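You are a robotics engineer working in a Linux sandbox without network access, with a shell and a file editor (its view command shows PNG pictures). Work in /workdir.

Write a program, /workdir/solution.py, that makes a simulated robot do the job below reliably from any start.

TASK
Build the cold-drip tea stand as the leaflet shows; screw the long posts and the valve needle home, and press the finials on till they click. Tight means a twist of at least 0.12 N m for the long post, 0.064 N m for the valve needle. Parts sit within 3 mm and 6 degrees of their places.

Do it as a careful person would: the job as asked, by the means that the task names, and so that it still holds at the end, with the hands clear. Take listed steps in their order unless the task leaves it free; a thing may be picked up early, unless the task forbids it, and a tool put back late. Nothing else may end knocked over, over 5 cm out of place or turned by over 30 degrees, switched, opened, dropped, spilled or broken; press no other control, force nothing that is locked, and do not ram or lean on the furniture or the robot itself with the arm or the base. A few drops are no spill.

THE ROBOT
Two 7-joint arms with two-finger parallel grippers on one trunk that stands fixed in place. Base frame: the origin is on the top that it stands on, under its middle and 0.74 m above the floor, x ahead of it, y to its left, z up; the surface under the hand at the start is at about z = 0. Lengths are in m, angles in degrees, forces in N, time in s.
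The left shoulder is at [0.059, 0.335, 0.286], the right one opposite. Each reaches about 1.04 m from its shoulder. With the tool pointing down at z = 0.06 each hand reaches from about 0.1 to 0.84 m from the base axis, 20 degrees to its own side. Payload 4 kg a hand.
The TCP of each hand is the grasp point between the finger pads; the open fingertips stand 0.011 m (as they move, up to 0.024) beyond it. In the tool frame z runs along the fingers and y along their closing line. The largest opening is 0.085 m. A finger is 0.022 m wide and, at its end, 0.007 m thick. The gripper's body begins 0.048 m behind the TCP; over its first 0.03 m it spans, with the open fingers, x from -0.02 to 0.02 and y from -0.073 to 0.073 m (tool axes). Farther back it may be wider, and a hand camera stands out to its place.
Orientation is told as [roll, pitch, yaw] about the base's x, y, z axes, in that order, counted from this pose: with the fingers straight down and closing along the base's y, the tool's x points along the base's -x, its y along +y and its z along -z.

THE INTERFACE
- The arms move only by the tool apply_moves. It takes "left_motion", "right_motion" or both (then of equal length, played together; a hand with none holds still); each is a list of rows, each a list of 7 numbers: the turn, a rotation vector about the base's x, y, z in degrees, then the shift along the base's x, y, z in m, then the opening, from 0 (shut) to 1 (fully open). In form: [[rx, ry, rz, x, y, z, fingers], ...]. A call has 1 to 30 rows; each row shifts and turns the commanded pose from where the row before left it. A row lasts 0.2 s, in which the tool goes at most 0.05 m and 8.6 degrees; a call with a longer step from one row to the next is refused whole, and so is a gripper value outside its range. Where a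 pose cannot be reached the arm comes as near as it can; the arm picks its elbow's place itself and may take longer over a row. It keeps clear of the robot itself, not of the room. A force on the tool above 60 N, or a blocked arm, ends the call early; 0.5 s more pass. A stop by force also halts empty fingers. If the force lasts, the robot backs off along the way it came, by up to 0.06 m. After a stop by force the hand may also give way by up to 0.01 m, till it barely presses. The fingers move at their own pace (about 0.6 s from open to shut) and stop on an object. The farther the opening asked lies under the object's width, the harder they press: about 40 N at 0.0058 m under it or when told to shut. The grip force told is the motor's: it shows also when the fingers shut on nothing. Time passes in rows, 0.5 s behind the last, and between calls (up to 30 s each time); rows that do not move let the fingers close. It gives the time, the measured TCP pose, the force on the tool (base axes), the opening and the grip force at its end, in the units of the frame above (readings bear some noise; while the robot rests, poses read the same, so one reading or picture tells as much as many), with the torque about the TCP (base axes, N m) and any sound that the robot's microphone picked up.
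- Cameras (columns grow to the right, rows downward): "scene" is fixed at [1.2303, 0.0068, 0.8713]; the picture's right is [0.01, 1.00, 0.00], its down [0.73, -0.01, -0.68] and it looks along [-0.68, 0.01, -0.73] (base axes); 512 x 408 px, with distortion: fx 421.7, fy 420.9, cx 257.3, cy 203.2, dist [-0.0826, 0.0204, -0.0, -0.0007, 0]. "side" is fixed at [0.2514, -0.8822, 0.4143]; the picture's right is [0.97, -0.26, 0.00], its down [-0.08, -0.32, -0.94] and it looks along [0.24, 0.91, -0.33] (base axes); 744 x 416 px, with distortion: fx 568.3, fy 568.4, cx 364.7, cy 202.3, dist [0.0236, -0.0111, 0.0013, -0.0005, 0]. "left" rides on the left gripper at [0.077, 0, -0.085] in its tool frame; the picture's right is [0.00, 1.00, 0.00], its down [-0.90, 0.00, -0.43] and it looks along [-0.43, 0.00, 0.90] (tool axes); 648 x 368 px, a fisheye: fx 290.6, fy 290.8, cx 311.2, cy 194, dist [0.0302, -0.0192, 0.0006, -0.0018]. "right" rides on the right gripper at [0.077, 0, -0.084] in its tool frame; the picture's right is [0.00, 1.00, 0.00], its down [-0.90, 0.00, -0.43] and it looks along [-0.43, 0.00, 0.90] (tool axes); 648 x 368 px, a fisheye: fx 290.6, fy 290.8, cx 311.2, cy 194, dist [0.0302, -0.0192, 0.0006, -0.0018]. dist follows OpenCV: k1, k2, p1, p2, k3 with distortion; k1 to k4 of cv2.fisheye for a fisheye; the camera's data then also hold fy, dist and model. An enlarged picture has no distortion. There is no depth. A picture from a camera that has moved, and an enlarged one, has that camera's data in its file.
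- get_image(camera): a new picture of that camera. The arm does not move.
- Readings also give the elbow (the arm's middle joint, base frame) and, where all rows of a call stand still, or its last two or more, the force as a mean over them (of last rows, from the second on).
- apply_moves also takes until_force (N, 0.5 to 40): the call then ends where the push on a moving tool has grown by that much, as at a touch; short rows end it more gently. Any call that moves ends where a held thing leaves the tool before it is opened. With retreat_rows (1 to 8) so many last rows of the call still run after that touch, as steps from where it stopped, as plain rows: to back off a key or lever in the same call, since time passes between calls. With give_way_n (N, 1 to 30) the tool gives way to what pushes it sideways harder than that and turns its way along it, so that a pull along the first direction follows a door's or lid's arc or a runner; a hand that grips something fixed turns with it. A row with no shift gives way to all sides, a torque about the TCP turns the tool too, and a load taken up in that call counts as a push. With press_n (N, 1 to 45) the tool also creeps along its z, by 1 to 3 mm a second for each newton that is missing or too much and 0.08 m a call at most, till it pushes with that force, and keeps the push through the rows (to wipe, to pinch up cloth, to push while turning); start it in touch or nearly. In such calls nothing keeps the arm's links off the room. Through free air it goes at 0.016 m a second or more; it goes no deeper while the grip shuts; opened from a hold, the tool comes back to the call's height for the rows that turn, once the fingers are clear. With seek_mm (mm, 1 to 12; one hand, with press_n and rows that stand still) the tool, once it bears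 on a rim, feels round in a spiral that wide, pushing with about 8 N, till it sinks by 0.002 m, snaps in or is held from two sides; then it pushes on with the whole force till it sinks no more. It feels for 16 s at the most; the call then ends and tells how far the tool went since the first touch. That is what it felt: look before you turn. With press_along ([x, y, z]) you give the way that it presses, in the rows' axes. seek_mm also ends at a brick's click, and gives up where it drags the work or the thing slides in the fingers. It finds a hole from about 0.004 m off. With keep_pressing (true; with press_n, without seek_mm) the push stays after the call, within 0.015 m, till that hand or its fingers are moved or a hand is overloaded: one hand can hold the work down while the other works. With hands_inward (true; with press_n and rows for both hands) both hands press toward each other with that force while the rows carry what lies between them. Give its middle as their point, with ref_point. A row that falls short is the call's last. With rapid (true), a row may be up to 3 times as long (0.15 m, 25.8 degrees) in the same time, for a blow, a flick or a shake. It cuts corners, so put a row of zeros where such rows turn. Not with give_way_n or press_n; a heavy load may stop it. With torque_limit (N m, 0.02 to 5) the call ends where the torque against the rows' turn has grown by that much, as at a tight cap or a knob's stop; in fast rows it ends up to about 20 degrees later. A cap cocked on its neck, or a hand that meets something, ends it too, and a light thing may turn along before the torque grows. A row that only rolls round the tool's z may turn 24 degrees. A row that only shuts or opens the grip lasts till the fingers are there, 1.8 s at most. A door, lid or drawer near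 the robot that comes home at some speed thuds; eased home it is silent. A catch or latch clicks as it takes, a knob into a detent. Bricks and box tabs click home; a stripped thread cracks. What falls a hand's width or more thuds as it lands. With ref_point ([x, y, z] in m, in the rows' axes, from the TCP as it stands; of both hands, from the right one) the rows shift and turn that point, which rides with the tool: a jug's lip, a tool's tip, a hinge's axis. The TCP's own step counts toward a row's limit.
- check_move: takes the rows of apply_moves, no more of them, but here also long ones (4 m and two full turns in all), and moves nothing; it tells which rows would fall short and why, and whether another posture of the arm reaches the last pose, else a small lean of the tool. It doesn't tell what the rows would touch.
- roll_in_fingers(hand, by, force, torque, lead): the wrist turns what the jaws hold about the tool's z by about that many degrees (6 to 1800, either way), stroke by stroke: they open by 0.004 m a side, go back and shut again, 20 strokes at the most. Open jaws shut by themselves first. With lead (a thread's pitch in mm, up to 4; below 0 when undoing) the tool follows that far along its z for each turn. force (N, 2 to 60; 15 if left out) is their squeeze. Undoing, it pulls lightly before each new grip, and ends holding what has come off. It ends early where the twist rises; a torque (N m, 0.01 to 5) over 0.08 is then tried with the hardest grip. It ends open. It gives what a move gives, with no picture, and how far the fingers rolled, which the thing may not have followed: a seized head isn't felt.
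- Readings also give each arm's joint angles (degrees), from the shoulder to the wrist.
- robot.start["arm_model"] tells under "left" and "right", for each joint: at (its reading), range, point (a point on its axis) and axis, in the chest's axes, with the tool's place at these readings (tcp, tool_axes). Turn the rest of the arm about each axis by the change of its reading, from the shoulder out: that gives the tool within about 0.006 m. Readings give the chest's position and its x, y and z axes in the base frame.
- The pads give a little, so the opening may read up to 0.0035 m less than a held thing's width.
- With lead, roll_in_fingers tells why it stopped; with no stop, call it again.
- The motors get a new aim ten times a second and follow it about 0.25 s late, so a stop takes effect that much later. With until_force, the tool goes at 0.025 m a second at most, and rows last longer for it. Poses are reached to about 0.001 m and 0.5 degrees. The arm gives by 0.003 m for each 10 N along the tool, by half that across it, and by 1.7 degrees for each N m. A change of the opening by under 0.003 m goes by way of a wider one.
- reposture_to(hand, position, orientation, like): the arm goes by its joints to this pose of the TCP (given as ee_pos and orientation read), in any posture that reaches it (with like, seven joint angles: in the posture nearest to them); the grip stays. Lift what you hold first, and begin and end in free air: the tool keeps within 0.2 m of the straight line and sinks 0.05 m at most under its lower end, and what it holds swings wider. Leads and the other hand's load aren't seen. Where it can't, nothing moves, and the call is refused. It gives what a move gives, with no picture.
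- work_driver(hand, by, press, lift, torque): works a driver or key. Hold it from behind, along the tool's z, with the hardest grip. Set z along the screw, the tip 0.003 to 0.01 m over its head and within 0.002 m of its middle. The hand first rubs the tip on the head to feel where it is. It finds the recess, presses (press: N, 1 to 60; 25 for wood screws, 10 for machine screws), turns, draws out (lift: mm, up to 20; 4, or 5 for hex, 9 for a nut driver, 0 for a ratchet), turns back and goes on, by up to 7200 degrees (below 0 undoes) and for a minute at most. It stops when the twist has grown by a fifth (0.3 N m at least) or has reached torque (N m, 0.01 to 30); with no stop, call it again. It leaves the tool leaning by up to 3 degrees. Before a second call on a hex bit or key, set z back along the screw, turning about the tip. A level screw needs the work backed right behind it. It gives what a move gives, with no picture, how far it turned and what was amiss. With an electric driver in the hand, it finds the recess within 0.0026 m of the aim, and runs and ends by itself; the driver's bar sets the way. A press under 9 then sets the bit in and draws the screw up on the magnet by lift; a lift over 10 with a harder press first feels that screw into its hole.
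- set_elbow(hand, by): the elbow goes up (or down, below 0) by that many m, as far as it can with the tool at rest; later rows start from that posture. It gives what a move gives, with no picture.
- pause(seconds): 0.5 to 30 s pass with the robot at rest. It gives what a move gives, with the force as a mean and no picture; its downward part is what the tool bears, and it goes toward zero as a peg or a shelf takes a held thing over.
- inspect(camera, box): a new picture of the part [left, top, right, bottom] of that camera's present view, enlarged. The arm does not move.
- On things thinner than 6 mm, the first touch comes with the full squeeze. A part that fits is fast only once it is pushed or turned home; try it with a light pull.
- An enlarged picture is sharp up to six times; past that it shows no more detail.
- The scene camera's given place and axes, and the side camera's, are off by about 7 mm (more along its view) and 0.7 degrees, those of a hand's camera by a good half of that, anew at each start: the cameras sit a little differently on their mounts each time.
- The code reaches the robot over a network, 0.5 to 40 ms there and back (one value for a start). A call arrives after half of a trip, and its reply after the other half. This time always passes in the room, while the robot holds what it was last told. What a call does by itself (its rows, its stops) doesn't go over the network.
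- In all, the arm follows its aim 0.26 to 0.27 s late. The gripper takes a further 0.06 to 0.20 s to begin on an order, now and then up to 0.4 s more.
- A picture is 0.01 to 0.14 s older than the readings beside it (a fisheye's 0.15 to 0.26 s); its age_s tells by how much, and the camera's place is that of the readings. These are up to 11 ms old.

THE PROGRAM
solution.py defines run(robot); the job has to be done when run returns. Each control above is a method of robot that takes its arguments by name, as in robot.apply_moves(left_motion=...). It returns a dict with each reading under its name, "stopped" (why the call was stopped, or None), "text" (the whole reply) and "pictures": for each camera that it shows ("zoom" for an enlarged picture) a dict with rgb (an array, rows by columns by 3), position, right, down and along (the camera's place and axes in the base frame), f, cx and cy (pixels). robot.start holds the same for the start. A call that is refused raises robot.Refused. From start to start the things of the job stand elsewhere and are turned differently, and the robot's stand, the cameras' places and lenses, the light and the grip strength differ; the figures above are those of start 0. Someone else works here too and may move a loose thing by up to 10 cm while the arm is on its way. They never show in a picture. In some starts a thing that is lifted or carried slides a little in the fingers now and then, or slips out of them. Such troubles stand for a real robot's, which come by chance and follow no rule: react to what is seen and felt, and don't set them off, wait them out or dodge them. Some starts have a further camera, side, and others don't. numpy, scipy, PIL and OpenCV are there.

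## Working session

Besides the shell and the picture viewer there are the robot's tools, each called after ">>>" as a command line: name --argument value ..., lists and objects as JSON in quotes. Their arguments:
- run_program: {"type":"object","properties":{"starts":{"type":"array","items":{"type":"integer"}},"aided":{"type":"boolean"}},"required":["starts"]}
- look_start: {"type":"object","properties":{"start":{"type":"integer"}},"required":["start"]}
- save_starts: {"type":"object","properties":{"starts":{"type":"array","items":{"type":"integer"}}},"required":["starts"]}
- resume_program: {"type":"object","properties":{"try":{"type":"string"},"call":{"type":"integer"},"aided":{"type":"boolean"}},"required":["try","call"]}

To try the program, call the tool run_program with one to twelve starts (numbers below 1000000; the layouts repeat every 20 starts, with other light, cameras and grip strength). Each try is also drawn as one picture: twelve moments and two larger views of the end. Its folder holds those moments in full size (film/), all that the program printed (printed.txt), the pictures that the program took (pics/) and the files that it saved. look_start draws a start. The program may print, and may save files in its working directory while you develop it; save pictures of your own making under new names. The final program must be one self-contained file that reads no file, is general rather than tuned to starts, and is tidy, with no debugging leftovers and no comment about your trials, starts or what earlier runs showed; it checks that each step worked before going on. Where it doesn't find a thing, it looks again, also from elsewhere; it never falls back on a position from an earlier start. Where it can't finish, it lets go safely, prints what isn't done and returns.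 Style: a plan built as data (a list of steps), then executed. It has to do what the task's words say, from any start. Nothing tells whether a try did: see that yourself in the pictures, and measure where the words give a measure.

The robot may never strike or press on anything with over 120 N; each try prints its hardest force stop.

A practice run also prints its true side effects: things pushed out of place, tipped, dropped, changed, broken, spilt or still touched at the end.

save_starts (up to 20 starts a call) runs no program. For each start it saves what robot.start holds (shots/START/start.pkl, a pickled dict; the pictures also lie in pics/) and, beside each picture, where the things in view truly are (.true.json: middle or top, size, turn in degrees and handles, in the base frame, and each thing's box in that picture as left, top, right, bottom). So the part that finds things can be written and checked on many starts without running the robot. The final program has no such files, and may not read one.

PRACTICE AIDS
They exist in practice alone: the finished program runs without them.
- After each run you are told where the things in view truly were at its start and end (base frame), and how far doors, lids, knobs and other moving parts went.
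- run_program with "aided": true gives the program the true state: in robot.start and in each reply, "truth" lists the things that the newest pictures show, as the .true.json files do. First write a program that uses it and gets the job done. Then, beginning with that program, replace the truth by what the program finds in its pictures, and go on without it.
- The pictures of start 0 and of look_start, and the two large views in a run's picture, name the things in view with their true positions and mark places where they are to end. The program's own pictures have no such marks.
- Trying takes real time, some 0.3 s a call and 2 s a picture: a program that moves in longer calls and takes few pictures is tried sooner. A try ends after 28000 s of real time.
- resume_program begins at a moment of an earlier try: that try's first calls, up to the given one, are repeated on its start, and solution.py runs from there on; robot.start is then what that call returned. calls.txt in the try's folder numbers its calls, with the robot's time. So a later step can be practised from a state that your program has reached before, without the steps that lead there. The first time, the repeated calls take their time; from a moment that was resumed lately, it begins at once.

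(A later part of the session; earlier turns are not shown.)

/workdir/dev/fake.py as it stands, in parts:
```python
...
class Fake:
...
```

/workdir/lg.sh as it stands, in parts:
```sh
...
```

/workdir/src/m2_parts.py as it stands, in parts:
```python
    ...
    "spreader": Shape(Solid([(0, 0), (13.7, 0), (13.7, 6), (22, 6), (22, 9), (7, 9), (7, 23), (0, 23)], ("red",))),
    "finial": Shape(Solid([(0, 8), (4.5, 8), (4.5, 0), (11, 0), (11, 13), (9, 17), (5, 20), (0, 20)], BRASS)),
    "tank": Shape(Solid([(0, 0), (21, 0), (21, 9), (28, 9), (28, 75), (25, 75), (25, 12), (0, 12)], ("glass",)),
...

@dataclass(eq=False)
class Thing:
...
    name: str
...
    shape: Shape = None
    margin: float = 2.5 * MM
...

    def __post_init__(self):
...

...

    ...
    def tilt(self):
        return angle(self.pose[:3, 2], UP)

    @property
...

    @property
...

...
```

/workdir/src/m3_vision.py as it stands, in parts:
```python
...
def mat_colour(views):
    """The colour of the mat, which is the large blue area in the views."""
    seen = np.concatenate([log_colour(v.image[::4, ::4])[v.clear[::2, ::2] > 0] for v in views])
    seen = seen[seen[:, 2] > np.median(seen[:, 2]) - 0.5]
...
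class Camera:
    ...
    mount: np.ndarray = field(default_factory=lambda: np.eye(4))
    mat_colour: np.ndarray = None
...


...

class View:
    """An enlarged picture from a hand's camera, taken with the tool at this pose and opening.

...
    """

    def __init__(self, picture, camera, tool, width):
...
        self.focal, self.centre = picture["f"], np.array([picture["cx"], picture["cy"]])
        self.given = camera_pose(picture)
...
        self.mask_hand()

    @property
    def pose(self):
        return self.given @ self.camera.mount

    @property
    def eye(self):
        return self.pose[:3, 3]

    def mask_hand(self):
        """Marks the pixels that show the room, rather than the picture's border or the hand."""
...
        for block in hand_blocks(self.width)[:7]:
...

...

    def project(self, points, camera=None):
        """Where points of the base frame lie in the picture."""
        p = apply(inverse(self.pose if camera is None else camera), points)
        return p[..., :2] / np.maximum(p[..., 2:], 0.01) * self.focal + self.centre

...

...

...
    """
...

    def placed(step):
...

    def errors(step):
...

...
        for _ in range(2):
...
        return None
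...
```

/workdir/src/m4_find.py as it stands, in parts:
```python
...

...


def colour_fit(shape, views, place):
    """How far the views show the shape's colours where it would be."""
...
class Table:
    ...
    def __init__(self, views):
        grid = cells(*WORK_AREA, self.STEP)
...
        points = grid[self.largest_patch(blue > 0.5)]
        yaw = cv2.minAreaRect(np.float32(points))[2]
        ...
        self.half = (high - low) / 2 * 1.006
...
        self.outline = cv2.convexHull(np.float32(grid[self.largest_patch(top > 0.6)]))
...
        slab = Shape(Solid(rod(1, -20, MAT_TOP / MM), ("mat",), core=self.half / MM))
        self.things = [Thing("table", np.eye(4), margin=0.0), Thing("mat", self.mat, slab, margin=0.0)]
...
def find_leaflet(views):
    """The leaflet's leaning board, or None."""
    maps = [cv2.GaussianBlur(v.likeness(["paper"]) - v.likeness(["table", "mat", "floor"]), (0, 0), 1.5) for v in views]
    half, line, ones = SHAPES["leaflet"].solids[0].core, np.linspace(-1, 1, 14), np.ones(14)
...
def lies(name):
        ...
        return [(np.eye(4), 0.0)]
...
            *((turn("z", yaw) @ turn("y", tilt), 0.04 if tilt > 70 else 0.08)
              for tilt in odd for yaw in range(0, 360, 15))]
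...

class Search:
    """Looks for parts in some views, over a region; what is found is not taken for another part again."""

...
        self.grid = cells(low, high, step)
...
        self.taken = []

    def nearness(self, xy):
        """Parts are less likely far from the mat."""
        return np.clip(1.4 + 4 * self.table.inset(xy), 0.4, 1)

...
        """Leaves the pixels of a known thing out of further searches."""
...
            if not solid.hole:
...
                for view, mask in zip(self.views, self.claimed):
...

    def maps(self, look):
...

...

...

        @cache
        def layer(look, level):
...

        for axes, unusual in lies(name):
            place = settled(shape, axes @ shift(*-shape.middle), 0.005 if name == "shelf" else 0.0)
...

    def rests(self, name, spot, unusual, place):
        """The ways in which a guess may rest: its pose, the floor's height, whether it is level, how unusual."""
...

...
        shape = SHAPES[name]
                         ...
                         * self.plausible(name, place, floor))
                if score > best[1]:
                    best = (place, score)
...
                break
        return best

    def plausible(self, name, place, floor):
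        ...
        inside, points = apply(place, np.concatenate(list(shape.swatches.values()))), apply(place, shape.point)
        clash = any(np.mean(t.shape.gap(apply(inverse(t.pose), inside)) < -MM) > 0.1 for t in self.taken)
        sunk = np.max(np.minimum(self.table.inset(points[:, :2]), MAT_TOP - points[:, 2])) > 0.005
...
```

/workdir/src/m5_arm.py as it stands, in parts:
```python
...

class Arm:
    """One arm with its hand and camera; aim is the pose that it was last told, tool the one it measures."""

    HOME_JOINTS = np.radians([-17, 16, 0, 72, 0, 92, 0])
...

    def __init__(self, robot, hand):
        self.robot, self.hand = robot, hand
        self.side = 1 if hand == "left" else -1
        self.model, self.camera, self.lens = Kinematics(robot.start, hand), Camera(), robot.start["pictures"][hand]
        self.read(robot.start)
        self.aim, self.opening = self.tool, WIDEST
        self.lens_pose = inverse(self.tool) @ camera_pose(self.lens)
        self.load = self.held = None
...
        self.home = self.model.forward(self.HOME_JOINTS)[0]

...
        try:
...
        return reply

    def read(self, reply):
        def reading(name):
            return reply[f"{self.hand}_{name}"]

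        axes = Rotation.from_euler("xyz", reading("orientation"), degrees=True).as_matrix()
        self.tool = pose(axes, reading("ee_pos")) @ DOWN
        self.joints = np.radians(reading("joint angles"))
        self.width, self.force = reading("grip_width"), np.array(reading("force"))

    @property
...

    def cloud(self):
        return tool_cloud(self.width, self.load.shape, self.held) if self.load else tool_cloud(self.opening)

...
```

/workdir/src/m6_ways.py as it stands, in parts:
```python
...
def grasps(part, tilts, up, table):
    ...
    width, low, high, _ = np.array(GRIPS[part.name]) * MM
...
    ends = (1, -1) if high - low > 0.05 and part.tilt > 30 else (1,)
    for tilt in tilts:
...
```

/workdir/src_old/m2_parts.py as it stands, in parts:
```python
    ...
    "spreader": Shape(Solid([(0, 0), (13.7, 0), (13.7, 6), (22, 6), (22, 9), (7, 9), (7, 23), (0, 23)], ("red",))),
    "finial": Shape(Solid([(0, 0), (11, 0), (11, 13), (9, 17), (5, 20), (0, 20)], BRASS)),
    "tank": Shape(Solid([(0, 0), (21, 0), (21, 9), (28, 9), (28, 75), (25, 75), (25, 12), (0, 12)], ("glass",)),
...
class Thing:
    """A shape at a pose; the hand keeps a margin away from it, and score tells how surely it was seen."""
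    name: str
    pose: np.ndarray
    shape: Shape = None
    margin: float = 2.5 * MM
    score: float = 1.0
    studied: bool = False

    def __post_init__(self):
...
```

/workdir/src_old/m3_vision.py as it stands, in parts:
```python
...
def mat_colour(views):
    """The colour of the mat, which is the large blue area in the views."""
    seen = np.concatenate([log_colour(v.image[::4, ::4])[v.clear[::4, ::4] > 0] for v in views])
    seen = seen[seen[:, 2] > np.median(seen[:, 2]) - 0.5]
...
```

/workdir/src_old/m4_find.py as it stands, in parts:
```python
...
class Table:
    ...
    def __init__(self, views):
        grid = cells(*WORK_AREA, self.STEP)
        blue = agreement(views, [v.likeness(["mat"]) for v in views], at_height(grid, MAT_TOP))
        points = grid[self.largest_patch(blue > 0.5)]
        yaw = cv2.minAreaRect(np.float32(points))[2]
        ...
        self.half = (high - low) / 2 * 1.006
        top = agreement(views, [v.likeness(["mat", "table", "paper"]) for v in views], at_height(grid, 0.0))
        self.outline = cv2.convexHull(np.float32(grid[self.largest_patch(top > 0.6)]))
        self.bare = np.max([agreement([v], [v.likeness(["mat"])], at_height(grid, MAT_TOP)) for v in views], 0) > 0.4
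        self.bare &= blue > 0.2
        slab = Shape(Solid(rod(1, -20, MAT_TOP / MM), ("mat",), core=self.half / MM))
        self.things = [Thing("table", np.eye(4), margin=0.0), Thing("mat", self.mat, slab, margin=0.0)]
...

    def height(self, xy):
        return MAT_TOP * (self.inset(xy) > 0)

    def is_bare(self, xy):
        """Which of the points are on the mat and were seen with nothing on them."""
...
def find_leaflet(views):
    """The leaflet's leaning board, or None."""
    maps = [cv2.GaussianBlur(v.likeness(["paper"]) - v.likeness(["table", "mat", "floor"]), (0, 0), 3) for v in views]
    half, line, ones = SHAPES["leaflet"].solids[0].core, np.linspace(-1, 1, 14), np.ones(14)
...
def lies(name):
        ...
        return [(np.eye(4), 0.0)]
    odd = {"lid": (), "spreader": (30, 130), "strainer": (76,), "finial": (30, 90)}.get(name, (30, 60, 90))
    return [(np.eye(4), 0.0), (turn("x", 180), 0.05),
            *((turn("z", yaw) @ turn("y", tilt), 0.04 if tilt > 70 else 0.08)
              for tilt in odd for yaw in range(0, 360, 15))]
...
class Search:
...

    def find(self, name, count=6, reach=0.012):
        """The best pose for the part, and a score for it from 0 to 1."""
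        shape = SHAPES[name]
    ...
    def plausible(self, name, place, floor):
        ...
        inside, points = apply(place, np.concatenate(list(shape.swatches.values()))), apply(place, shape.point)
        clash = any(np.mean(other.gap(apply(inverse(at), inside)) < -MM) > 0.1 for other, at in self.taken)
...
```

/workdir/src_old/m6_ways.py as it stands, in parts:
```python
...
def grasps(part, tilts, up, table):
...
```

```bash
cd /workdir && W=210 ./lg.sh 015_start0 0 165 | head -150
```

```text
[ 0 0.0] start keys ['stopped', 'text', 'clock', 'left_ee_pos', 'left_orientation', 'left_force', 'left_torque', 'left_grip_width', 'left_gripper_force', 'left_joint angles', 'left_elbow', 'right_ee_pos', 'righ
[ 0 0.0] > carry_out shelf@0,196
[ 0 0.0] > fetch shelf@0,196
[ 0 0.0] < choose_grasp [shelf(370.0,-179.9,20.0 h44.6)s0.50] list7 [[0.000,(484.0,52.0,206.0 h44.7)],[0.000,(484.0,52.0,206.0 h-135.3)]] 0.032 = [left,shelf(370.0,-179.9,20.0 h44.6)s0.50,Grasp(t0 o76 held(0.0,
[ 0 0.0] > pick left shelf(370.0,-179.9,20.0 h44.6)s0.50 Grasp(t0 o76 held(0.0,0.0,17.3 z=(0.000,0.000,-1.000) h180.0))
[ 2 754.1] apply L n10 d[ -18.5 -180.9 -152.6] -> [ 369.3 -179.7 101.1] [ 0.1 -0.1 -135.3] w75.8 g0 F[ 0.3 0.1 -1.1] Tz-0.02 
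[ 3 754.1] look left [ 370. -180. 25.] r119 dist181 f426
[ 3 754.1] fit confirm q1.00 d [-0.3 -0.4 0.1] rot [-0. 0. -0.3]
[ 3 754.1] < confirm left shelf(370.0,-179.9,20.0 h44.6)s0.50 = True
[ 3 754.1] truth stand shelf [ 0.3 0.3 -0.1] yaw 45.0 tilt 0 z [0.02, 0.03]
[ 4 757.6] apply L n14 d[ 1.4 -0.6 -63.7] {'until_force': 4.0} -> [ 372.1 -180.2 38.4] [ 0. -0.1 -135.8] w75.8 g0 F[0.4 0.3 1. ] Tz0.00 
[ 5 759.5] apply L n2 d[0. 0. 0.] -> [ 371.9 -180.1 38.7] [ 0. -0.2 -135.8] w58.3 g40 F[0.2 0.8 1.1] Tz-0.01 
[ 6 761.9] apply L n9 d[ 0. 0. 65.] -> [ 371.6 -180.2 103.7] [ 0. -0.2 -135.8] w58.3 g40 F[ 0.5 0.6 -1.5] Tz0.01 
[ 6 761.9] > insert left shelf@0,196
[ 8 765.9] apply L n16 d[ 85.6 205. 154.2] -> [457.9 23.4 258.4] [ -0.1 -0.2 -135.4] w58.1 g39 F[-0.4 0.1 -1. ] Tz-0.02 
[ 9 765.9] look left [484. 52. 227.] r110 dist125 f324
[ 9 765.9] fit measure_load q0.94 d [ 0.1 -0.1 0.5] rot [-0. -0. -0.1]
[ 9 765.9] held (-1.0,0.2,18.0 z=(-0.004,-0.000,-1.000) h180.0)
[ 9 765.9] truth stand shelf [-0.2 0.4 -0.4] yaw 45.0 tilt 0 z [0.24, 0.25]
[ 9 765.9] fit measure_stand q0.66 d [ 0. -0.1 0. ] rot [-0. 0. -0.4]
[ 9 765.9] fit measure_stand q0.68 d [-0.2 -0.1 0. ] rot [-0. 0. -0.6]
[ 9 765.9] fit measure_seat q0.99 d [0.1 0.1 0. ] rot [ 0. 0. -0.]
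[ 9 765.9] fit measure_seat q0.41 d [-0.2 0.1 0. ] rot [-0. -0. -0.]
[ 9 765.9] < measure_seat view9 shelf@0,196 [[.,(457.2,22.6,240.4 z=(0.001,-0.001,1.000) h-135.4)]] = (484.0,52.0,206.0 h44.3)
[ 10 768.4] apply L n8 d[28.4 28.2 -0.5] {'until_force': 4.0} -> [485.6 52.8 257.4] [ -0.2 -0.2 -135.9] w58.1 g40 F[-0.3 -0.1 -0.5] Tz-0.04 
[ 11 769.6] apply L n3 d[ -1. -0. -11.4] {'until_force': 4.0} -> [483.7 52.8 245.7] [ -0.1 -0.2 -135.4] w58.1 g40 F[1. 0.2 0.1] Tz0.00 
[ 12 772.7] apply L n13 d[ 0.5 -0. -25.8] {'until_force': 4.0} -> [484.4 52.5 225. ] [ -0.1 -0.2 -135.4] w58.1 g40 F[-0.4 -0.1 1.3] Tz-0.02 STOP  13 (left hand)
[ 12 772.7] < insert = (484.0,52.0,206.0 h-135.7)
[ 13 774.4] apply L n2 d[0. 0. 0.] -> [484.4 52.5 225. ] [ -0.1 -0.2 -135.4] w70.8 g0 F[-1. -0.3 1. ] Tz0.01 
[ 14 776.6] apply L n8 d[ 0. 0. 60.] -> [484.3 53.5 285.8] [ 0.1 -0.2 -135.4] w70.8 g0 F[0.1 0.7 0.1] Tz-0.02 
[ 16 777.6] apply L n2 d[-28.5 -28.1 0. ] -> [456.3 24.8 285.2] [ 0. -0.1 -135.4] w70.8 g0 F[-0.4 -0.8 0.4] Tz0.02 
[ 17 777.6] look left [484. 52. 211.] r110 dist165 f403
[ 17 777.6] fit measure_stand q0.89 d [-0.3 -0.2 -0. ] rot [-0. -0. -0.1]
[ 17 777.6] fit measure_seat q1.00 d [ 0. -0. -0.] rot [ 0. 0. -0.]
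[ 17 777.6] fit measure_seat q0.81 d [-0.1 0.1 0. ] rot [-0. -0. -0.]
[ 17 777.6] < measure_seat view17 shelf@0,196 [[.,(484.0,52.0,206.0 h-135.7)]] = (483.7,51.6,206.0 h44.2)
[ 17 777.6] fit check_fit q1.00 d [ 0.1 -0.2 0.6] rot [-0.2 0.3 0.1]
[ 17 777.6] < check_fit left shelf@0,196 shelf(484.0,52.0,206.0 h-135.7)s0.73 = True
[ 17 777.6] truth stand shelf [ 0.2 0.4 -0. ] yaw 45.0 tilt 0 z [0.206, 0.216]
[ 17 777.6] < carry_out = True cpu1.3
[ 17 777.6] > carry_out finial@75,206
[ 17 777.6] > fetch finial@75,206
[ 17 777.6] > study right finial(256.0,-181.0,10.0 h0.0)s0.40
[ 19 781.0] apply L n13 d[ 15.8 430.1 106.7] -> [471.5 455.1 391.7] [ 0.4 0.2 -163. ] w70.8 g0 F[ 0. -0.6 -0.2] Tz-0.02 
[ 21 784.6] apply R n15 d[-253.9 285. -256.6] -> [ 215.8 -169.4 134.9] [ 0. 0.4 162.9] w85.3 g0 F[ 0.7 1. -0.5] Tz-0.03 
[ 22 784.6] look right [ 256. -181. 20.] r55 dist198 f1096
[ 24 787.3] apply R n10 d[ 14.2 -43.6 60. ] -> [ 231.5 -214.6 195.7] [ 0. 0.7 -127.4] w85.3 g0 F[0.6 0.8 0.6] Tz0.00 
[ 25 787.3] look right [ 256. -181. 20.] r55 dist258 f1396
[ 27 789.9] apply R n10 d[ 45.9 -1.6 -60. ] -> [ 276.3 -215.7 135.2] [ 0. 0.4 -56.9] w85.3 g0 F[ 0.2 0.3 -0.2] Tz0.00 
[ 28 789.9] look right [ 256. -181. 20.] r55 dist198 f1102
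[ 28 789.9] < study = True
[ 28 789.9] < choose_grasp [finial(256.0,-182.0,10.0 h0.0)s0.86] list7 list24 0.022 = [left,finial(256.0,-182.0,10.0 h0.0)s0.86,Grasp(t0 o40 held(0.0,0.0,26.7 z=(0.000,0.000,-1.000) h180.0))] cpu1.2
[ 28 789.9] > pick left finial(256.0,-182.0,10.0 h0.0)s0.86 Grasp(t0 o40 held(0.0,0.0,26.7 z=(0.000,0.000,-1.000) h180.0))
[ 30 796.7] apply R n21 d[ 193.9 -239.7 256.6] -> [ 470.9 -455.6 391.5] [ -0.1 0.5 162.9] w85.3 g0 F[0.3 0.6 0. ] Tz0.00 
[ 32 801.7] apply L n22 d[-215.7 -636.4 -290. ] -> [ 255.2 -182. 102.6] [ 0.3 -0.1 -165.1] w39.8 g0 F[-0.1 0.6 0.4] Tz0.01 
[ 33 801.7] look left [ 256. -182. 20.] r35 dist186 f1525
[ 33 801.7] fit confirm q1.00 d [-0.8 -0.7 0. ] rot [0. 0. 0.]
[ 33 801.7] < confirm left finial(256.0,-182.0,10.0 h0.0)s0.86 = True
[ 33 801.7] truth brass finial [ 0.8 0.7 -0. ] yaw -144.0 tilt 0 z [0.01, 0.03]
[ 34 805.4] apply L n15 d[ -0. 0.3 -65.9] {'until_force': 4.0} -> [ 255. -181.5 36.3] [ -0.1 0. -165.1] w39.8 g0 F[-0.4 0. -0.1] Tz0.00 
[ 35 806.8] apply L n2 d[0. 0. 0.] -> [ 255.3 -181.5 37.5] [ -0.1 0. -165.1] w22.0 g40 F[-0.4 -0.1 0.6] Tz0.00 
[ 36 809.1] apply L n9 d[ 0. 0. 65.] -> [ 255.5 -182.1 102.5] [ 0. 0. -165.1] w22.0 g39 F[ 0.2 0.5 -0.2] Tz0.00 
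[ 36 809.1] > insert left finial@75,206
[ 38 813.6] apply L n18 d[243.7 275.8 163.8] -> [500.7 93.2 266.5] [ -0.1 0.1 -165.6] w22.0 g40 F[ 0. -0.4 -0.8] Tz0.00 
[ 39 813.6] look left [538. 104. 237.] r110 dist123 f324
[ 39 813.6] fit measure_load q1.00 d [-0.1 -0.2 -0.4] rot [-0.1 0.2 0. ]
[ 39 813.6] held (-0.3,0.2,27.9 z=(0.004,-0.002,-1.000) h179.9)
[ 39 813.6] truth brass finial [1.5 1. 0.4] yaw -145.0 tilt 0 z [0.239, 0.259]
[ 39 813.6] fit measure_stand q0.80 d [-1.2 0.4 0.1] rot [ 0. -0. 0.]
[ 39 813.6] fit measure_seat q0.95 d [ 0. 0.1 -0. ] rot [-0. 0. 0.]
[ 39 813.6] < measure_seat view39 finial@75,206 [[.,(500.5,93.0,238.6 z=(0.002,0.001,1.000) h-165.5)]] = (536.4,104.4,216.0 h44.2)
[ 40 816.0] apply L n8 d[37.6 10.4 0.4] {'until_force': 4.0} -> [537.6 104.3 265.7] [ -0.1 0.5 -165.6] w22.0 g40 F[-1.1 -0.8 -0.7] Tz-0.03 
[ 41 816.9] apply L n2 d[-1.1 0.2 -9.8] {'until_force': 4.0} -> [536.1 104.3 256.9] [ -0.2 0. -165.6] w22.0 g40 F[ 1.1 -0.1 -0.2] Tz-0.01 
[ 42 819.4] apply L n9 d[ 0.2 0.1 -16.5] {'until_force': 4.0} -> [536.1 104.4 243.9] [ -0.3 0. -165.6] w22.0 g40 F[-0.3 0.2 -1.1] Tz-0.04 STOP  9 (left hand)
[ 42 819.4] extra {'heard': 'snap'} ['heard: snap']
[ 42 819.4] < insert = (536.4,104.4,216.0 h-165.5)
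[ 43 820.8] apply L n2 d[0. 0. 0.] -> [536. 104.4 244.4] [ -0.3 0. -165.6] w34.5 g0 F[-0.1 1.2 0.3] Tz-0.01 
[ 44 822.9] apply L n8 d[ 0. 0. 60.] -> [536.1 103.9 304.3] [ -0.3 0.1 -165.6] w34.5 g0 F[ 0. 0.2 -0.3] Tz0.00 
[ 46 823.9] apply L n2 d[-38.7 -9.9 0. ] -> [497.7 93.4 304.7] [ -0.3 0.1 -165.6] w34.5 g0 F[-0.4 0.1 -0.4] Tz0.00 
[ 47 823.9] look left [536. 104. 226.] r110 dist170 f414
[ 47 823.9] fit measure_stand q0.76 d [ 0.4 0.2 -0. ] rot [0. 0. 0.]
[ 47 823.9] fit measure_seat q0.00 d [0. 0. 0.] rot [0. 0. 0.]
[ 47 823.9] < measure_seat view47 finial@75,206 [[.,(536.4,104.4,216.0 h-165.5)]] = (536.7,104.5,216.0 h44.2)
[ 47 823.9] fit check_fit q0.93 d [ 0.2 -0.1 -0.1] rot [0. 0.6 0. ]
[ 47 823.9] < check_fit left finial@75,206 finial(536.4,104.4,216.0 h-165.5)s0.88 = True
[ 47 823.9] truth brass finial [ 0.3 0.5 -0. ] yaw -145.0 tilt 0 z [0.216, 0.236]
[ 47 823.9] < carry_out = True cpu3.0
[ 47 823.9] > carry_out finial@-75,206
[ 47 823.9] > fetch finial@-75,206
[ 47 823.9] > study right finial(132.0,-158.0,0.0 h0.0)s0.39
[ 49 826.9] apply L n11 d[-25.7 360. 87.8] -> [470.7 455.6 393.3] [ 0.3 0.3 -163.1] w34.5 g0 F[0.6 0.8 0.1] Tz0.00 
[ 51 830.6] apply R n15 d[-377.9 308. -206.6] -> [ 92.3 -146.9 184.8] [ 0. 0.7 163. ] w85.3 g0 F[-0.6 0.1 0.3] Tz0.01 
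[ 52 830.6] look right [ 132. -158. 10.] r55 dist257 f1399
[ 54 833.6] apply R n12 d[ 25.9 -14.9 -53.9] -> [ 119.6 -162.1 130.1] [ 3.8 -13.9 -127.4] w85.3 g0 F[-0.5 -0.7 0.3] Tz0.00 
[ 55 833.6] look right [ 132. -158. 10.] r55 dist197 f1097
[ 57 836.3] apply R n10 d[45.7 -2.1 -4.1] -> [ 164.6 -164.3 126.4] [-12.4 -7.9 -56.3] w85.3 g0 F[0.4 0.2 0.2] Tz0.01 
[ 58 836.3] look right [ 132. -158. 10.] r55 dist197 f1099
[ 58 836.3] < study = True
[ 58 836.3] < choose_grasp [finial(130.4,-158.0,-0.0 h0.1)s0.90] list7 list24 0.022 = [left,finial(130.4,-158.0,-0.0 h0.1)s0.90,Grasp(t0 o40 held(0.0,0.0,26.7 z=(0.000,0.000,-1.000) h180.0))]
[ 58 836.3] > pick left finial(130.4,-158.0,-0.0 h0.1)s0.90 Grasp(t0 o40 held(0.0,0.0,26.7 z=(0.000,0.000,-1.000) h180.0))
[ 60 843.3] apply R n24 d[ 306.3 -291. 264.7] -> [ 470.6 -457. 389.3] [ 0.2 0.4 163. ] w85.3 g0 F[-0.2 0.1 0.7] Tz-0.01 
[ 61 847.5] repos R n1 d[0 0 0] -> [ 471.6 -454. 391.8] [ 0.2 -0.2 162.9] w85.3 g0 F[ 0.7 -0.6 -0.2] Tz-0.02 
[ 63 853.0] apply L n24 d[-341.3 -612.5 -300. ] -> [ 129.5 -158.1 92.9] [ 0.1 0. -149.8] w39.8 g0 F[ 0.2 -0.4 0.2] Tz0.02 
[ 64 853.0] look left [ 130. -158. 10.] r35 dist187 f1525
[ 64 853.0] fit confirm q1.00 d [-0. 0.4 -0. ] rot [-0. 0. -0.]
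[ 64 853.0] < confirm left finial(130.4,-158.0,-0.0 h0.1)s0.90 = True
[ 64 853.0] truth brass finial [0.6 0.6 0. ] yaw 173.0 tilt 0 z [0.0, 0.02]
[ 65 856.6] apply L n15 d[ 1.9 -0.5 -66.2] {'until_force': 4.0} -> [ 130.8 -158.5 26.2] [ 0.1 0.1 -149.8] w39.8 g0 F[ 0.2 -0.7 -0.5] Tz-0.01 
[ 66 858.0] apply L n2 d[0. 0. 0.] -> [ 130.8 -158.2 26.9] [ 0.2 0. -149.8] w21.5 g40 F[-0.2 -0.8 2.1] Tz-0.03 
[ 67 860.3] apply L n9 d[ 0. 0. 65.] -> [ 131.4 -157.5 91.7] [ 0.1 0.1 -149.8] w21.5 g40 F[ 0.4 -0.3 0.4] Tz-0.01 
[ 67 860.3] > insert left finial@-75,206
[ 69 863.6] apply L n13 d[262.6 138.8 173.2] -> [392.9 -20.4 265. ] [ 0. 0.2 -150.5] w21.5 g40 F[ 0.3 -0.6 -0.6] Tz0.00 
[ 70 863.6] look left [429. -0. 237.] r110 dist121 f324
[ 70 863.6] fit measure_load q0.74 d [-0.3 -0.2 0.2] rot [-0. 0.1 0. ]
[ 70 863.6] held (0.0,-0.0,26.7 z=(0.001,0.004,-1.000) h-179.9)
[ 70 863.6] truth brass finial [ 1. 0.4 -0.3] yaw 172.0 tilt 0 z [0.238, 0.258]
[ 70 863.6] fit measure_stand q0.79 d [ 1.9 -0.9 0.1] rot [0. 0. 0.]
[ 70 863.6] fit measure_seat q0.94 d [-0.1 -0. 0. ] rot [-0. -0. -0.]
[ 70 863.6] < measure_seat view70 finial@-75,206 [[.,(393.0,-20.3,238.3 z=(0.000,-0.004,1.000) h-150.6)]] = (431.0,-1.0,216.0 h44.2)
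[ 71 866.2] apply L n9 d[36.9 18.8 -0.2] {'until_force': 4.0} -> [430.6 -0.6 265.1] [ 0. 0.1 -150.4] w21.5 g40 F[-0.1 0. -0.6] Tz-0.01 
[ 72 867.4] apply L n3 d[ 0.3 -0.4 -10.4] {'until_force': 4.0} -> [430.4 -0.7 255.1] [ 0.7 0.3 -150.5] w21.5 g40 F[ 0.3 -0.1 -0.8] Tz-0.01 
[ 73 869.6] apply L n9 d[ 0.2 -0.1 -16.2] {'until_force': 4.0} -> [430. -0.6 243.4] [ 0.4 0.2 -150.5] w21.5 g40 F[-0.9 0.2 -1.4] Tz0.03 STOP  9 (left hand)
[ 73 869.6] extra {'heard': 'snap'} ['heard: snap']
[ 73 869.6] < insert = (431.0,-1.0,216.0 h-150.6)
[ 74 870.8] apply L n2 d[0. 0. 0.] -> [430.4 -0.4 244.3] [ 0.4 0.2 -150.5] w33.2 g0 F[ 0. -0.1 0. ] Tz0.00 
[ 75 873.0] apply L n8 d[ 0. 0. 60.] -> [430.4 -0.9 304.2] [ 0.5 0.2 -150.5] w33.2 g0 F[-0.7 0.2 -0.5] Tz0.02 
[ 77 874.0] apply L n2 d[-34.8 -19.7 0. ] -> [395.1 -21.6 304.7] [ 0.4 0.2 -150.5] w33.2 g0 F[ 0.1 0.4 -0.3] Tz-0.04 
[ 78 874.0] look left [431. -1. 226.] r110 dist170 f414
[ 78 874.0] fit measure_stand q0.73 d [-0.2 -0.3 0.1] rot [ 0. -0. -0.2]
[ 78 874.0] fit measure_seat q0.00 d [0. 0. 0.] rot [0. 0. 0.]
[ 78 874.0] < measure_seat view78 finial@-75,206 [[.,(431.0,-1.0,216.0 h-150.6)]] = (430.8,-1.2,216.0 h44.1)
[ 78 874.0] fit check_fit q1.00 d [-0.3 -0.3 -0.1] rot [-0.4 0.7 0. ]
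[ 78 874.0] < check_fit left finial@-75,206 finial(431.0,-1.0,216.0 h-150.6)s0.93 = True
[ 78 874.0] truth brass finial [ 0.2 1.2 -0. ] yaw 172.0 tilt 0 z [0.216, 0.236]
[ 78 874.0] < carry_out = True cpu2.4
[ 78 874.0] > carry_out tank@0,197
[ 78 874.0] > fetch tank@0,197
[ 78 874.0] < choose_grasp [tank(657.9,209.7,10.0 h0.2)s0.43] list7 list24 0.042 = [left,tank(657.9,209.7,10.0 h0.2)s0.43,Grasp(t0 o74 held(0.0,0.0,65.7 z=(0.000,0.000,-1.000) h180.0))]
[ 78 874.0] > pick left tank(657.9,209.7,10.0 h0.2)s0.43 Grasp(t0 o74 held(0.0,0.0,65.7 z=(0.000,0.000,-1.000) h180.0))
[ 80 879.0] apply L n17 d[ 262.7 230. -162.7] -> [657.6 208.2 141.4] [ 0.1 -0.2 -150.1] w74.7 g0 F[-0.6 0. -0.4] Tz0.00 
[ 81 879.0] look left [658. 210. 48.] r67 dist196 f904
[ 81 879.0] fit confirm q0.90 d [-0.1 -0.1 0.1] rot [-0. 0. 0.1]
[ 81 879.0] < confirm left tank(657.9,209.7,10.0 h0.2)s0.43 = True
[ 81 879.0] truth water tank [1.2 0.3 0.4] yaw -144.0 tilt 0 z [0.01, 0.085]
[ 82 882.6] apply L n15 d[ -0.8 0.5 -65.5] {'until_force': 4.0} -> [657.4 209.5 75.5] [ 0.2 -0.1 -149.6] w74.7 g0 F[ 0.1 -0.2 0.1] Tz0.04 
[ 83 884.0] apply L n2 d[0. 0. 0.] -> [657.4 209.5 75.8] [ 0.2 0. -149.6] w55.5 g40 F[ 1.5 -0.7 0.1] Tz-0.03 
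[ 84 886.4] apply L n9 d[ 0. 0. 65.] -> [657.1 210.3 140.3] [ 0.1 0. -149.6] w55.5 g40 F[-0.3 0. -0.4] Tz-0.01 
[ 84 886.4] > insert left tank@0,197
[ 86 890.3] apply L n16 d[-206.3 -176.6 173.8] -> [451. 33.8 314.8] [ 0.3 0.2 -150.4] w55.5 g40 F[ 1.4 0.7 -0.3] Tz-0.05 
[ 87 890.3] look left [485. 51. 266.] r110 dist142 f341
```

```bash
cd /workdir && cp -r src src_old
python3 - <<'P'
import re
def sub(path, old, new, count=1):
    t=open(path).read(); assert old in t, (path, old[:60]); open(path,'w').write(t.replace(old,new,count))

# ---- parts
sub('src/m2_parts.py','''Shape(Solid([(0, 0), (11, 0), (11, 13), (9, 17), (5, 20), (0, 20)], BRASS)),''',
'''Shape(Solid([(0, 8), (4.5, 8), (4.5, 0), (11, 0), (11, 13), (9, 17), (5, 20), (0, 20)], BRASS)),''')
sub('src/m2_parts.py','''    """A shape at a pose; the hand keeps a margin away from it, and score tells how surely it was seen."""
    name: str
    pose: np.ndarray
    shape: Shape = None
    margin: float = 2.5 * MM
    score: float = 1.0
    studied: bool = False
''','''    """A shape at a pose, from which the hand keeps a margin away."""
    name: str
    pose: np.ndarray = None
    shape: Shape = None
    margin: float = 2.5 * MM
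    score: float = 1.0  # how surely it was seen there; 0 when it is lost
    known: bool = False  # whether it is clear how it lies
''')
sub('src/m2_parts.py','''        return angle(self.pose[:3, 2], UP)
''','''        return angle(self.pose[:3, 2], UP)

    @property
    def width(self):
        return GRIPS[self.name][0] * MM

    @property
    def waist(self):
        """The middle of the stretch where it is gripped, in its own frame."""
        return UP * np.mean(GRIPS[self.name][1:3]) * MM

    def lose(self):
        self.score, self.known = 0.0, False
''')

# ---- vision
t=open('src/m3_vision.py').read()
a=t.index('class View:'); b=t.index('@dataclass\nclass Matches')
t=t[:a]+'''class View:
    """An enlarged picture from a hand's camera, taken with the tool at this pose and opening.

    Maps of what its pixels show have half its size.
    """

    def __init__(self, picture, camera, tool, width):
        self.camera, self.tool, self.width = camera, tool, width
        self.focal, self.centre = picture["f"], np.array([picture["cx"], picture["cy"]])
        self.given = camera_pose(picture)
        self.image = cv2.GaussianBlur(np.ascontiguousarray(picture["rgb"], np.uint8), (0, 0), 0.8)
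        self.mask_hand()

    @property
    def pose(self):
        return self.given @ self.camera.mount

    @property
    def eye(self):
        return self.pose[:3, 3]

    def mask_hand(self):
        """Marks the pixels that show the room, rather than the picture's border or the hand."""
        self.clear = np.zeros(self.image[::2, ::2].shape[:2], np.uint8)
        self.clear[2:-2, 2:-2] = 1
        for block in hand_blocks(self.width)[:7]:
            self.paint(self.clear, apply(self.tool, block), 0, int(self.focal / 100) + 1)

    def paint(self, mask, points, value, border):
        """Fills the outline of the points in a map."""
        hull = cv2.convexHull(np.round(np.clip(self.project(points) / 2, -3000, 3000)).astype(np.int32))
        cv2.fillConvexPoly(mask, hull, value)
        cv2.polylines(mask, [hull], True, value, border)

    def project(self, points, camera=None):
        """Where points of the base frame lie in the picture."""
        p = apply(inverse(self.pose if camera is None else camera), points)
        return p[..., :2] / np.maximum(p[..., 2:], 0.01) * self.focal + self.centre

    def read(self, values, uv):
        """A map's values at the picture's pixels uv."""
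        at = np.clip(uv / 2 + 0.5, 0, np.array(values.shape[::-1]) - 1).astype(int)
        return values[at[..., 1], at[..., 0]]

    def lay_flat(self, values, grid, z):
        """A map's values at the points of a grid at the height z."""
        corner, step = grid[0, 0], grid[1, 1] - grid[0, 0]
        plane = np.array([[0, step[0], corner[0]], [step[1], 0, corner[1]], [0, 0, z], [0, 0, 1]])
        lens = np.array([[self.focal, 0, self.centre[0]], [0, self.focal, self.centre[1]], [0, 0, 2]])
        return cv2.warpPerspective(values, lens @ inverse(self.pose)[:3] @ plane, grid.shape[1::-1],
                                   flags=cv2.INTER_NEAREST | cv2.WARP_INVERSE_MAP)

    @cached_property
    def colours(self):
        """For each of the COLOURS, a map of how likely each pixel shows it (0 to 255)."""
        seen = log_colour(cv2.pyrDown(np.float32(self.image))) - np.float32(self.camera.mat_colour)
        odds = {name: np.exp(-0.5 * np.sum(((seen - np.float32(mean)) / np.float32(spread)) ** 2, -1))
                / np.sqrt(np.prod(spread), dtype=np.float32) for name, (mean, spread) in COLOURS.items()}
        total = sum(odds.values()) + 0.2
        return {name: cv2.GaussianBlur(np.uint8(255 * value / total), (3, 3), 0.5) for name, value in odds.items()}

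    def likeness(self, colours):
        return sum(np.float32(self.colours[name]) for name in colours) * self.clear / 255

    def shows(self, uv):
        return self.read(self.clear, uv) > 0

    def sample(self, uv):
        uv = np.float32(uv)
        return np.float32(cv2.remap(self.image, uv[..., 0], uv[..., 1], cv2.INTER_LINEAR, None, cv2.BORDER_REPLICATE))


'''+t[b:]
t=t.replace("log_colour(v.image[::4, ::4])[v.clear[::4, ::4] > 0]","log_colour(v.image[::4, ::4])[v.clear[::2, ::2] > 0]")
t=t.replace('''    mat_colour: np.ndarray = None
''','''    mat_colour: np.ndarray = None
    sightings: list = field(default_factory=list)  # views of the plinth, with its pose in them
''')
a=t.index('def calibrate(')
t=t[:a]+'''def calibrate(camera, views, plinth):
    """Finds the camera's seat on its mount from these and earlier views of the plinth.

    Returns the plinth's pose, or None if the views do not show it there.
    """
    sightings, before = [*camera.sightings, (views, plinth)], camera.mount
    scale = np.repeat([5 * MM, np.radians(0.5)], 3)
    state = np.r_[before[:3, 3], np.radians(turn_between(np.eye(4), before)), np.zeros(3 * len(sightings))]

    def placed(step):
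        """The mount, and the plinth's pose in each sighting."""
        mount, shifts = (state + step)[:6], (state + step)[6:].reshape(-1, 3)
        return nudged(np.eye(4), mount), [nudged(place, [x, y, 0, 0, 0, yaw])
                                          for (_, place), (x, y, yaw) in zip(sightings, shifts)]

    def errors(step):
        mount, places = placed(step)
        return np.concatenate([m.errors(places[k], m.view.given @ mount) for k, m in matches])

    for spread in (6, 5, 4, 3, 2, 1.5, 1, 0.7, 0.5, 0.4, 0.3)[3 * bool(camera.sightings):]:
        camera.mount, places = placed(0)
        matches = [(k, match_edges(view, SHAPES["plinth"], places[k], spread * MM))
                   for k, (seen, _) in enumerate(sightings) for view in seen]
        strength = np.concatenate([m.strength for _, m in matches])
        for _ in range(2):
            state += robust_step(errors, strength, len(state), spread * MM, lambda step: (state + step)[:6] / scale)
    camera.mount, places = placed(0)
    if fit_pose(SHAPES["plinth"], views, places[-1], np.zeros(6), spreads=(0.4,))[1] < 0.45:
        camera.mount = before
        return None
    camera.sightings.append((views, places[-1]))
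    return places[-1]
'''
open('src/m3_vision.py','w').write(t)

# ---- finding
f='src/m4_find.py'
sub(f,'''def colour_fit(shape''','''def flat_agreement(views, maps, grid, z):
    """The same for a whole grid at the height z."""
    total = sum(view.lay_flat(values, grid, z) for view, values in zip(views, maps))
    return total / (sum(view.lay_flat(view.clear, grid, z) for view in views) + np.float32(0.1))


def colour_fit(shape''')
sub(f,'''        blue = agreement(views, [v.likeness(["mat"]) for v in views], at_height(grid, MAT_TOP))
''','''        blue = flat_agreement(views, [v.likeness(["mat"]) for v in views], grid, MAT_TOP)
''')
sub(f,'''        top = agreement(views, [v.likeness(["mat", "table", "paper"]) for v in views], at_height(grid, 0.0))
''','''        top = flat_agreement(views, [v.likeness(["mat", "table", "paper"]) for v in views], grid, 0.0)
''')
sub(f,'''        self.bare = np.max([agreement([v], [v.likeness(["mat"])], at_height(grid, MAT_TOP)) for v in views], 0) > 0.4
        self.bare &= blue > 0.2
''','''        self.bare = np.any([v.lay_flat(v.likeness(["mat"]), grid, MAT_TOP) > 0.45 for v in views], 0) & (blue > 0.2)
''')
sub(f,'''v.likeness(["table", "mat", "floor"]), (0, 0), 3) for v in views]''','''v.likeness(["table", "mat", "floor"]), (0, 0), 1.5) for v in views]''')
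sub(f,'''    def height(self, xy):
        return MAT_TOP * (self.inset(xy) > 0)

''','')
sub(f,'''    odd = {"lid": (), "spreader": (30, 130), "strainer": (76,), "finial": (30, 90)}.get(name, (30, 60, 90))
    return [(np.eye(4), 0.0), (turn("x", 180), 0.05),
''','''    odd = {"lid": (), "spreader": (30, 130), "strainer": (76,), "finial": (30, 90, 158)}.get(name, (30, 60, 90))
    inverted = [] if "post" in name else [(turn("x", 180), 0.15 if name == "beaker" else 0.05)]
    return [(np.eye(4), 0.0), *inverted,
''')
t=open(f).read()
a=t.index('class Search:'); b=t.index('    def rests(')
t=t[:a]+'''class Search:
    """Looks for parts in some views, over a region; what is found is not taken for another part again."""

    def __init__(self, views, table, low, high, step, screens):
        self.views, self.table, self.step, self.screens = views, table, step, screens
        self.grid = cells(low, high, step)
        self.on_mat, self.mat_level = table.inset(self.grid) > 0, round(MAT_TOP / step)
        self.possible = np.float32([table.bears(row) for row in self.grid]) * self.nearness(self.grid)
        self.claimed = [np.zeros_like(view.clear) for view in views]
        self.taken = []

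    def nearness(self, xy):
        """Parts are less likely far from the mat."""
        return np.clip(1.4 + 4 * self.table.inset(xy), 0.4, 1)

    def claim(self, thing):
        """Leaves the pixels of a known thing out of further searches."""
        self.taken.append(thing)
        for solid in thing.shape.solids:
            if not solid.hole:
                points = apply(thing.pose, solid.edges()[:, 0])
                for view, mask in zip(self.views, self.claimed):
                    view.paint(mask, points, 1, 2)

    def maps(self, look):
        return [view.likeness(look) * (1 - np.float32(0.7) * mask) for view, mask in zip(self.views, self.claimed)]

    def colour_peaks(self, name, maps):
        """Yields the poses in which the part's colours fit best: score, spot, how unusual, pose."""
        shape, cell = SHAPES[name], np.array([self.step, self.step, MAT_TOP / self.mat_level])
        pad, (rows, cols) = int(shape.reach / self.step) + 2, self.on_mat.shape

        def plane(look, level):
            return flat_agreement(self.views, maps[look], self.grid, level * cell[2])

        @cache
        def layer(look, level):
            return np.pad(np.where(self.on_mat, plane(look, level + self.mat_level), plane(look, level)), pad)

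        for axes, unusual in lies(name):
            place = settled(shape, axes @ shift(*-shape.middle), 0.005 if name == "shelf" else 0.0)
            swatches = [(look, *at) for look, points in shape.swatches.items()
                        for at in np.round(apply(place, points) / cell).astype(int)]
            score = sum(layer(look, level)[pad + i:pad + i + rows, pad + j:pad + j + cols]
                        for look, i, j, level in swatches) * self.possible / len(swatches)
            for _ in range(4):
                i, j = np.unravel_index(score.argmax(), score.shape)
                yield score[i, j] - unusual, self.grid[i, j], unusual, moved(place, [*self.grid[i, j], 0])
                score[max(i - 6, 0):i + 7, max(j - 6, 0):j + 7] = 0

    def guesses(self, name, maps, count):
        """The best of the colour peaks that differ from one another."""
        peaks, chosen = sorted(self.colour_peaks(name, maps), key=lambda peak: -peak[0]), []
        for score, spot, unusual, place in peaks:
            peers = [c for c in chosen if bool(c[1]) == bool(unusual)]
            twins = [c for c in peers if np.linalg.norm(c[0] - spot) < 0.025]
            alike = any(angle(c[2][:3, 2], place[:3, 2]) < 40 for c in twins)
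            if score > max(0.12, 0.5 * peaks[0][0]) and len(peers) < (count if unusual else 3) and not alike:
                chosen.append((spot, unusual, place))
        return chosen

'''+t[b:]
t=t.replace('''    def find(self, name, count=6, reach=0.012):
        """The best pose for the part, and a score for it from 0 to 1."""''','''    def find(self, name, count=6, reach=0.012, enough=0.6):
        """The best pose for the part and its score, from 0 to 1; it looks no further once that is enough."""''')
t=t.replace('''                if score > best[1]:
                    best = (place, score)
        return best
''','''                if score > best[1]:
                    best = (place, score)
            if best[1] > enough:
                break
        return best
''')
t=t.replace("any(np.mean(other.gap(apply(inverse(at), inside)) < -MM) > 0.1 for other, at in self.taken)","any(np.mean(t.shape.gap(apply(inverse(t.pose), inside)) < -MM) > 0.1 for t in self.taken)")
open(f,'w').write(t)

# ---- arm
f='src/m5_arm.py'
t=open(f).read()
a=t.index('class Arm:')
t=t[:a]+'''class Arm:
    """One arm with its hand and camera; aim is the pose that it was last told, tool the one it measures."""

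    HOME_JOINTS = np.radians([-17, 16, 0, 72, 0, 92, 0])
    GIVE = 0.6 * MM  # how far the aim lies beyond the tool for each newton of a push

    def __init__(self, robot, hand):
        self.robot, self.hand = robot, hand
        self.side = 1 if hand == "left" else -1
        self.model, self.camera, self.lens = Kinematics(robot.start, hand), Camera(), robot.start["pictures"][hand]
        self.read(robot.start)
        self.aim, self.opening = self.tool, WIDEST
        self.lens_pose = inverse(self.tool) @ camera_pose(self.lens)
        self.load = self.held = None
        self.clicked = False
        self.home = self.model.forward(self.HOME_JOINTS)[0]

    def call(self, control, **arguments):
        try:
            reply = getattr(self.robot, control)(**arguments)
        except self.robot.Refused as refusal:
            raise Trouble(f"the robot refused a call ({refusal})") from None
        self.clicked |= any(sound in str(reply.get("heard")) for sound in ("snap", "click"))
        return reply

    def read(self, reply):
        def reading(name):
            return reply[f"{self.hand}_{name}"]

        axes = Rotation.from_euler("xyz", reading("orientation"), degrees=True).as_matrix()
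        self.tool = pose(axes, reading("ee_pos")) @ DOWN
        self.joints = np.radians(reading("joint angles"))
        self.width, self.force = reading("grip_width"), np.array(reading("force"))

    @property
    def azimuth(self):
        return heading(self.aim @ DOWN)

    def cloud(self):
        return tool_cloud(self.width, self.load.shape, self.held) if self.load else tool_cloud(self.opening)

    def is_home(self):
        return distance(self.aim, self.home) < MM

    def motion(self, path):
        """The rows for a path, as the argument of apply_moves or check_move."""
        opening = min(self.opening / WIDEST, 1)
        return {f"{self.hand}_motion": [np.r_[turn_between(a, b), b[:3, 3] - a[:3, 3], opening].tolist()
                                        for a, b in itertools.pairwise([self.aim, *path])]}

    def can_follow(self, path):
        """Asks the robot whether it reaches every pose of the path."""
        every = len(path) // 29 + 1
        reply = self.call("check_move", **self.motion([*path[every - 1:-1:every], path[-1]]))
        return "fall short" not in reply["text"]

    def follow(self, path, **options):
        """Moves through the poses, one a row; returns why the robot stopped early, or None."""
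        for first in range(0, len(path), 30):
            piece = path[first:first + 30]
            reply = self.call("apply_moves", **self.motion(piece), **options)
            self.read(reply)
            stopped, self.aim = reply["stopped"], piece[-1]
            if "press_n" in options:
                self.aim = moved(self.tool, -UP * self.GIVE * options["press_n"])
            elif distance(self.tool, self.aim) > 0.006 or np.linalg.norm(turn_between(self.tool, self.aim)) > 3:
                stopped = stopped or FELL_SHORT
            if stopped:
                self.aim = self.tool
            if self.load and (self.width < 4 * MM or "left the tool" in str(stopped)):
                self.load.lose()
                self.load = None
                raise Trouble("it slipped out of the fingers")
            if stopped:
                return stopped
        return None

    def travel(self, path, **options):
        """Follows a path through free air, and comes to rest."""
        stopped = self.follow([*path, path[-1]], **options)
        if stopped == FELL_SHORT and distance(self.tool, path[-1]) < 0.025:
            stopped = self.follow(glide(self.aim, path[-1], 0.01))
        if stopped:
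            raise Trouble(f"the {self.hand} arm did not get through ({stopped})")

    def rise_to(self, height):
        if self.aim[2, 3] < height:
            self.travel(glide(self.aim, moved(self.aim, UP * (height - self.aim[2, 3])), 0.01))

    def creep(self, *goals, force=4.0, step=0.005):
        """Goes slowly through the goals till it feels a push; returns whether it did."""
        path = [p for a, b in itertools.pairwise([self.aim, *goals]) for p in glide(a, b, step)]
        return bool(self.follow(path, until_force=force))

    def press(self, force, **options):
        """Pushes straight down with that force; returns why the robot stopped, or None."""
        return self.follow([self.aim] * 5, press_n=force, press_along=[0, 0, -1], **options)

    def twist(self, degrees, pace, force, torque):
        """Pushes along the tool and turns it clockwise; returns how far, and whether the torque was reached."""
        start = self.tool
        path = [self.aim @ turn("z", max(a, 0)) for a in np.arange(-3 * pace, degrees + 0.1, pace)[:30]]
        stopped = self.follow(path, press_n=force, torque_limit=torque)
        return (heading(inverse(start) @ self.tool) + 60) % 360 - 60, "torque grew" in str(stopped)

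    def set_opening(self, width):
        """Moves the fingers, and eases any push of the arm."""
        self.opening = width
        self.follow([self.tool] * 2)

    def grip(self, part):
        """Shuts the fingers; returns whether they hold the part, else opens them again."""
        opening = self.opening
        self.set_opening(0.0)
        if abs(self.width - part.width + MM) < 4 * MM:
            self.load = part
        else:
            self.set_opening(opening)
        return self.load is part

    def let_go(self):
        self.load = None
        self.set_opening(min(self.width + 0.012, WIDEST))

    def unwind(self):
        """At home, brings the elbow and the wrist back to the middle of their ranges."""
        if np.abs(self.joints - self.HOME_JOINTS).max() > np.radians(20):
            angles = Rotation.from_matrix((self.home @ DOWN)[:3, :3]).as_euler("xyz", degrees=True)
            self.read(self.call("reposture_to", hand=self.hand, position=self.home[:3, 3].tolist(),
                                orientation=angles.tolist(), like=np.degrees(self.HOME_JOINTS).tolist()))
            self.aim = self.home

    def look(self, point, radius):
        """An enlarged picture of what lies within radius of the point."""
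        seen = apply(inverse(self.tool @ self.lens_pose), point)
        focal, size = self.lens["f"], np.array(self.lens["rgb"].shape[1::-1])
        half = np.clip(focal * np.arctan(radius / np.linalg.norm(seen)), 60, 200)
        centre = unit(seen[:2]) * np.radians(angle(seen, UP)) * focal + [self.lens["cx"], self.lens["cy"]]
        centre = np.clip(centre, [half, 30], size - [half, 30])
        extent = np.minimum(half, np.minimum(centre, size - centre))
        reply = self.call("inspect", camera=self.hand, box=np.r_[centre - extent, centre + extent].tolist())
        return View(reply["pictures"]["zoom"], self.camera, self.tool, self.width)
'''
open(f,'w').write(t)

# ---- ways
f='src/m6_ways.py'
sub(f,'''    spins = range(0, 360, 180 if part.name == "shelf" else 15)
''','''    level = np.degrees(np.arctan2(part.pose[2, 1], part.pose[2, 0]))
    spins = (0, 180) if part.name == "shelf" else level + np.arange(0, 360, 15)
''')
P
sed -n 1,5p src/m7_cell.py
```

```text
# ---------------------------------------------------------------- the work place

SURE = 0.38
SEARCH_ORDER = ("plinth", "shelf", "dripper", "spreader", "needle", "coaster", "long post", "beaker", "lid",
                "short post", "strainer", "tank", "finial")
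```

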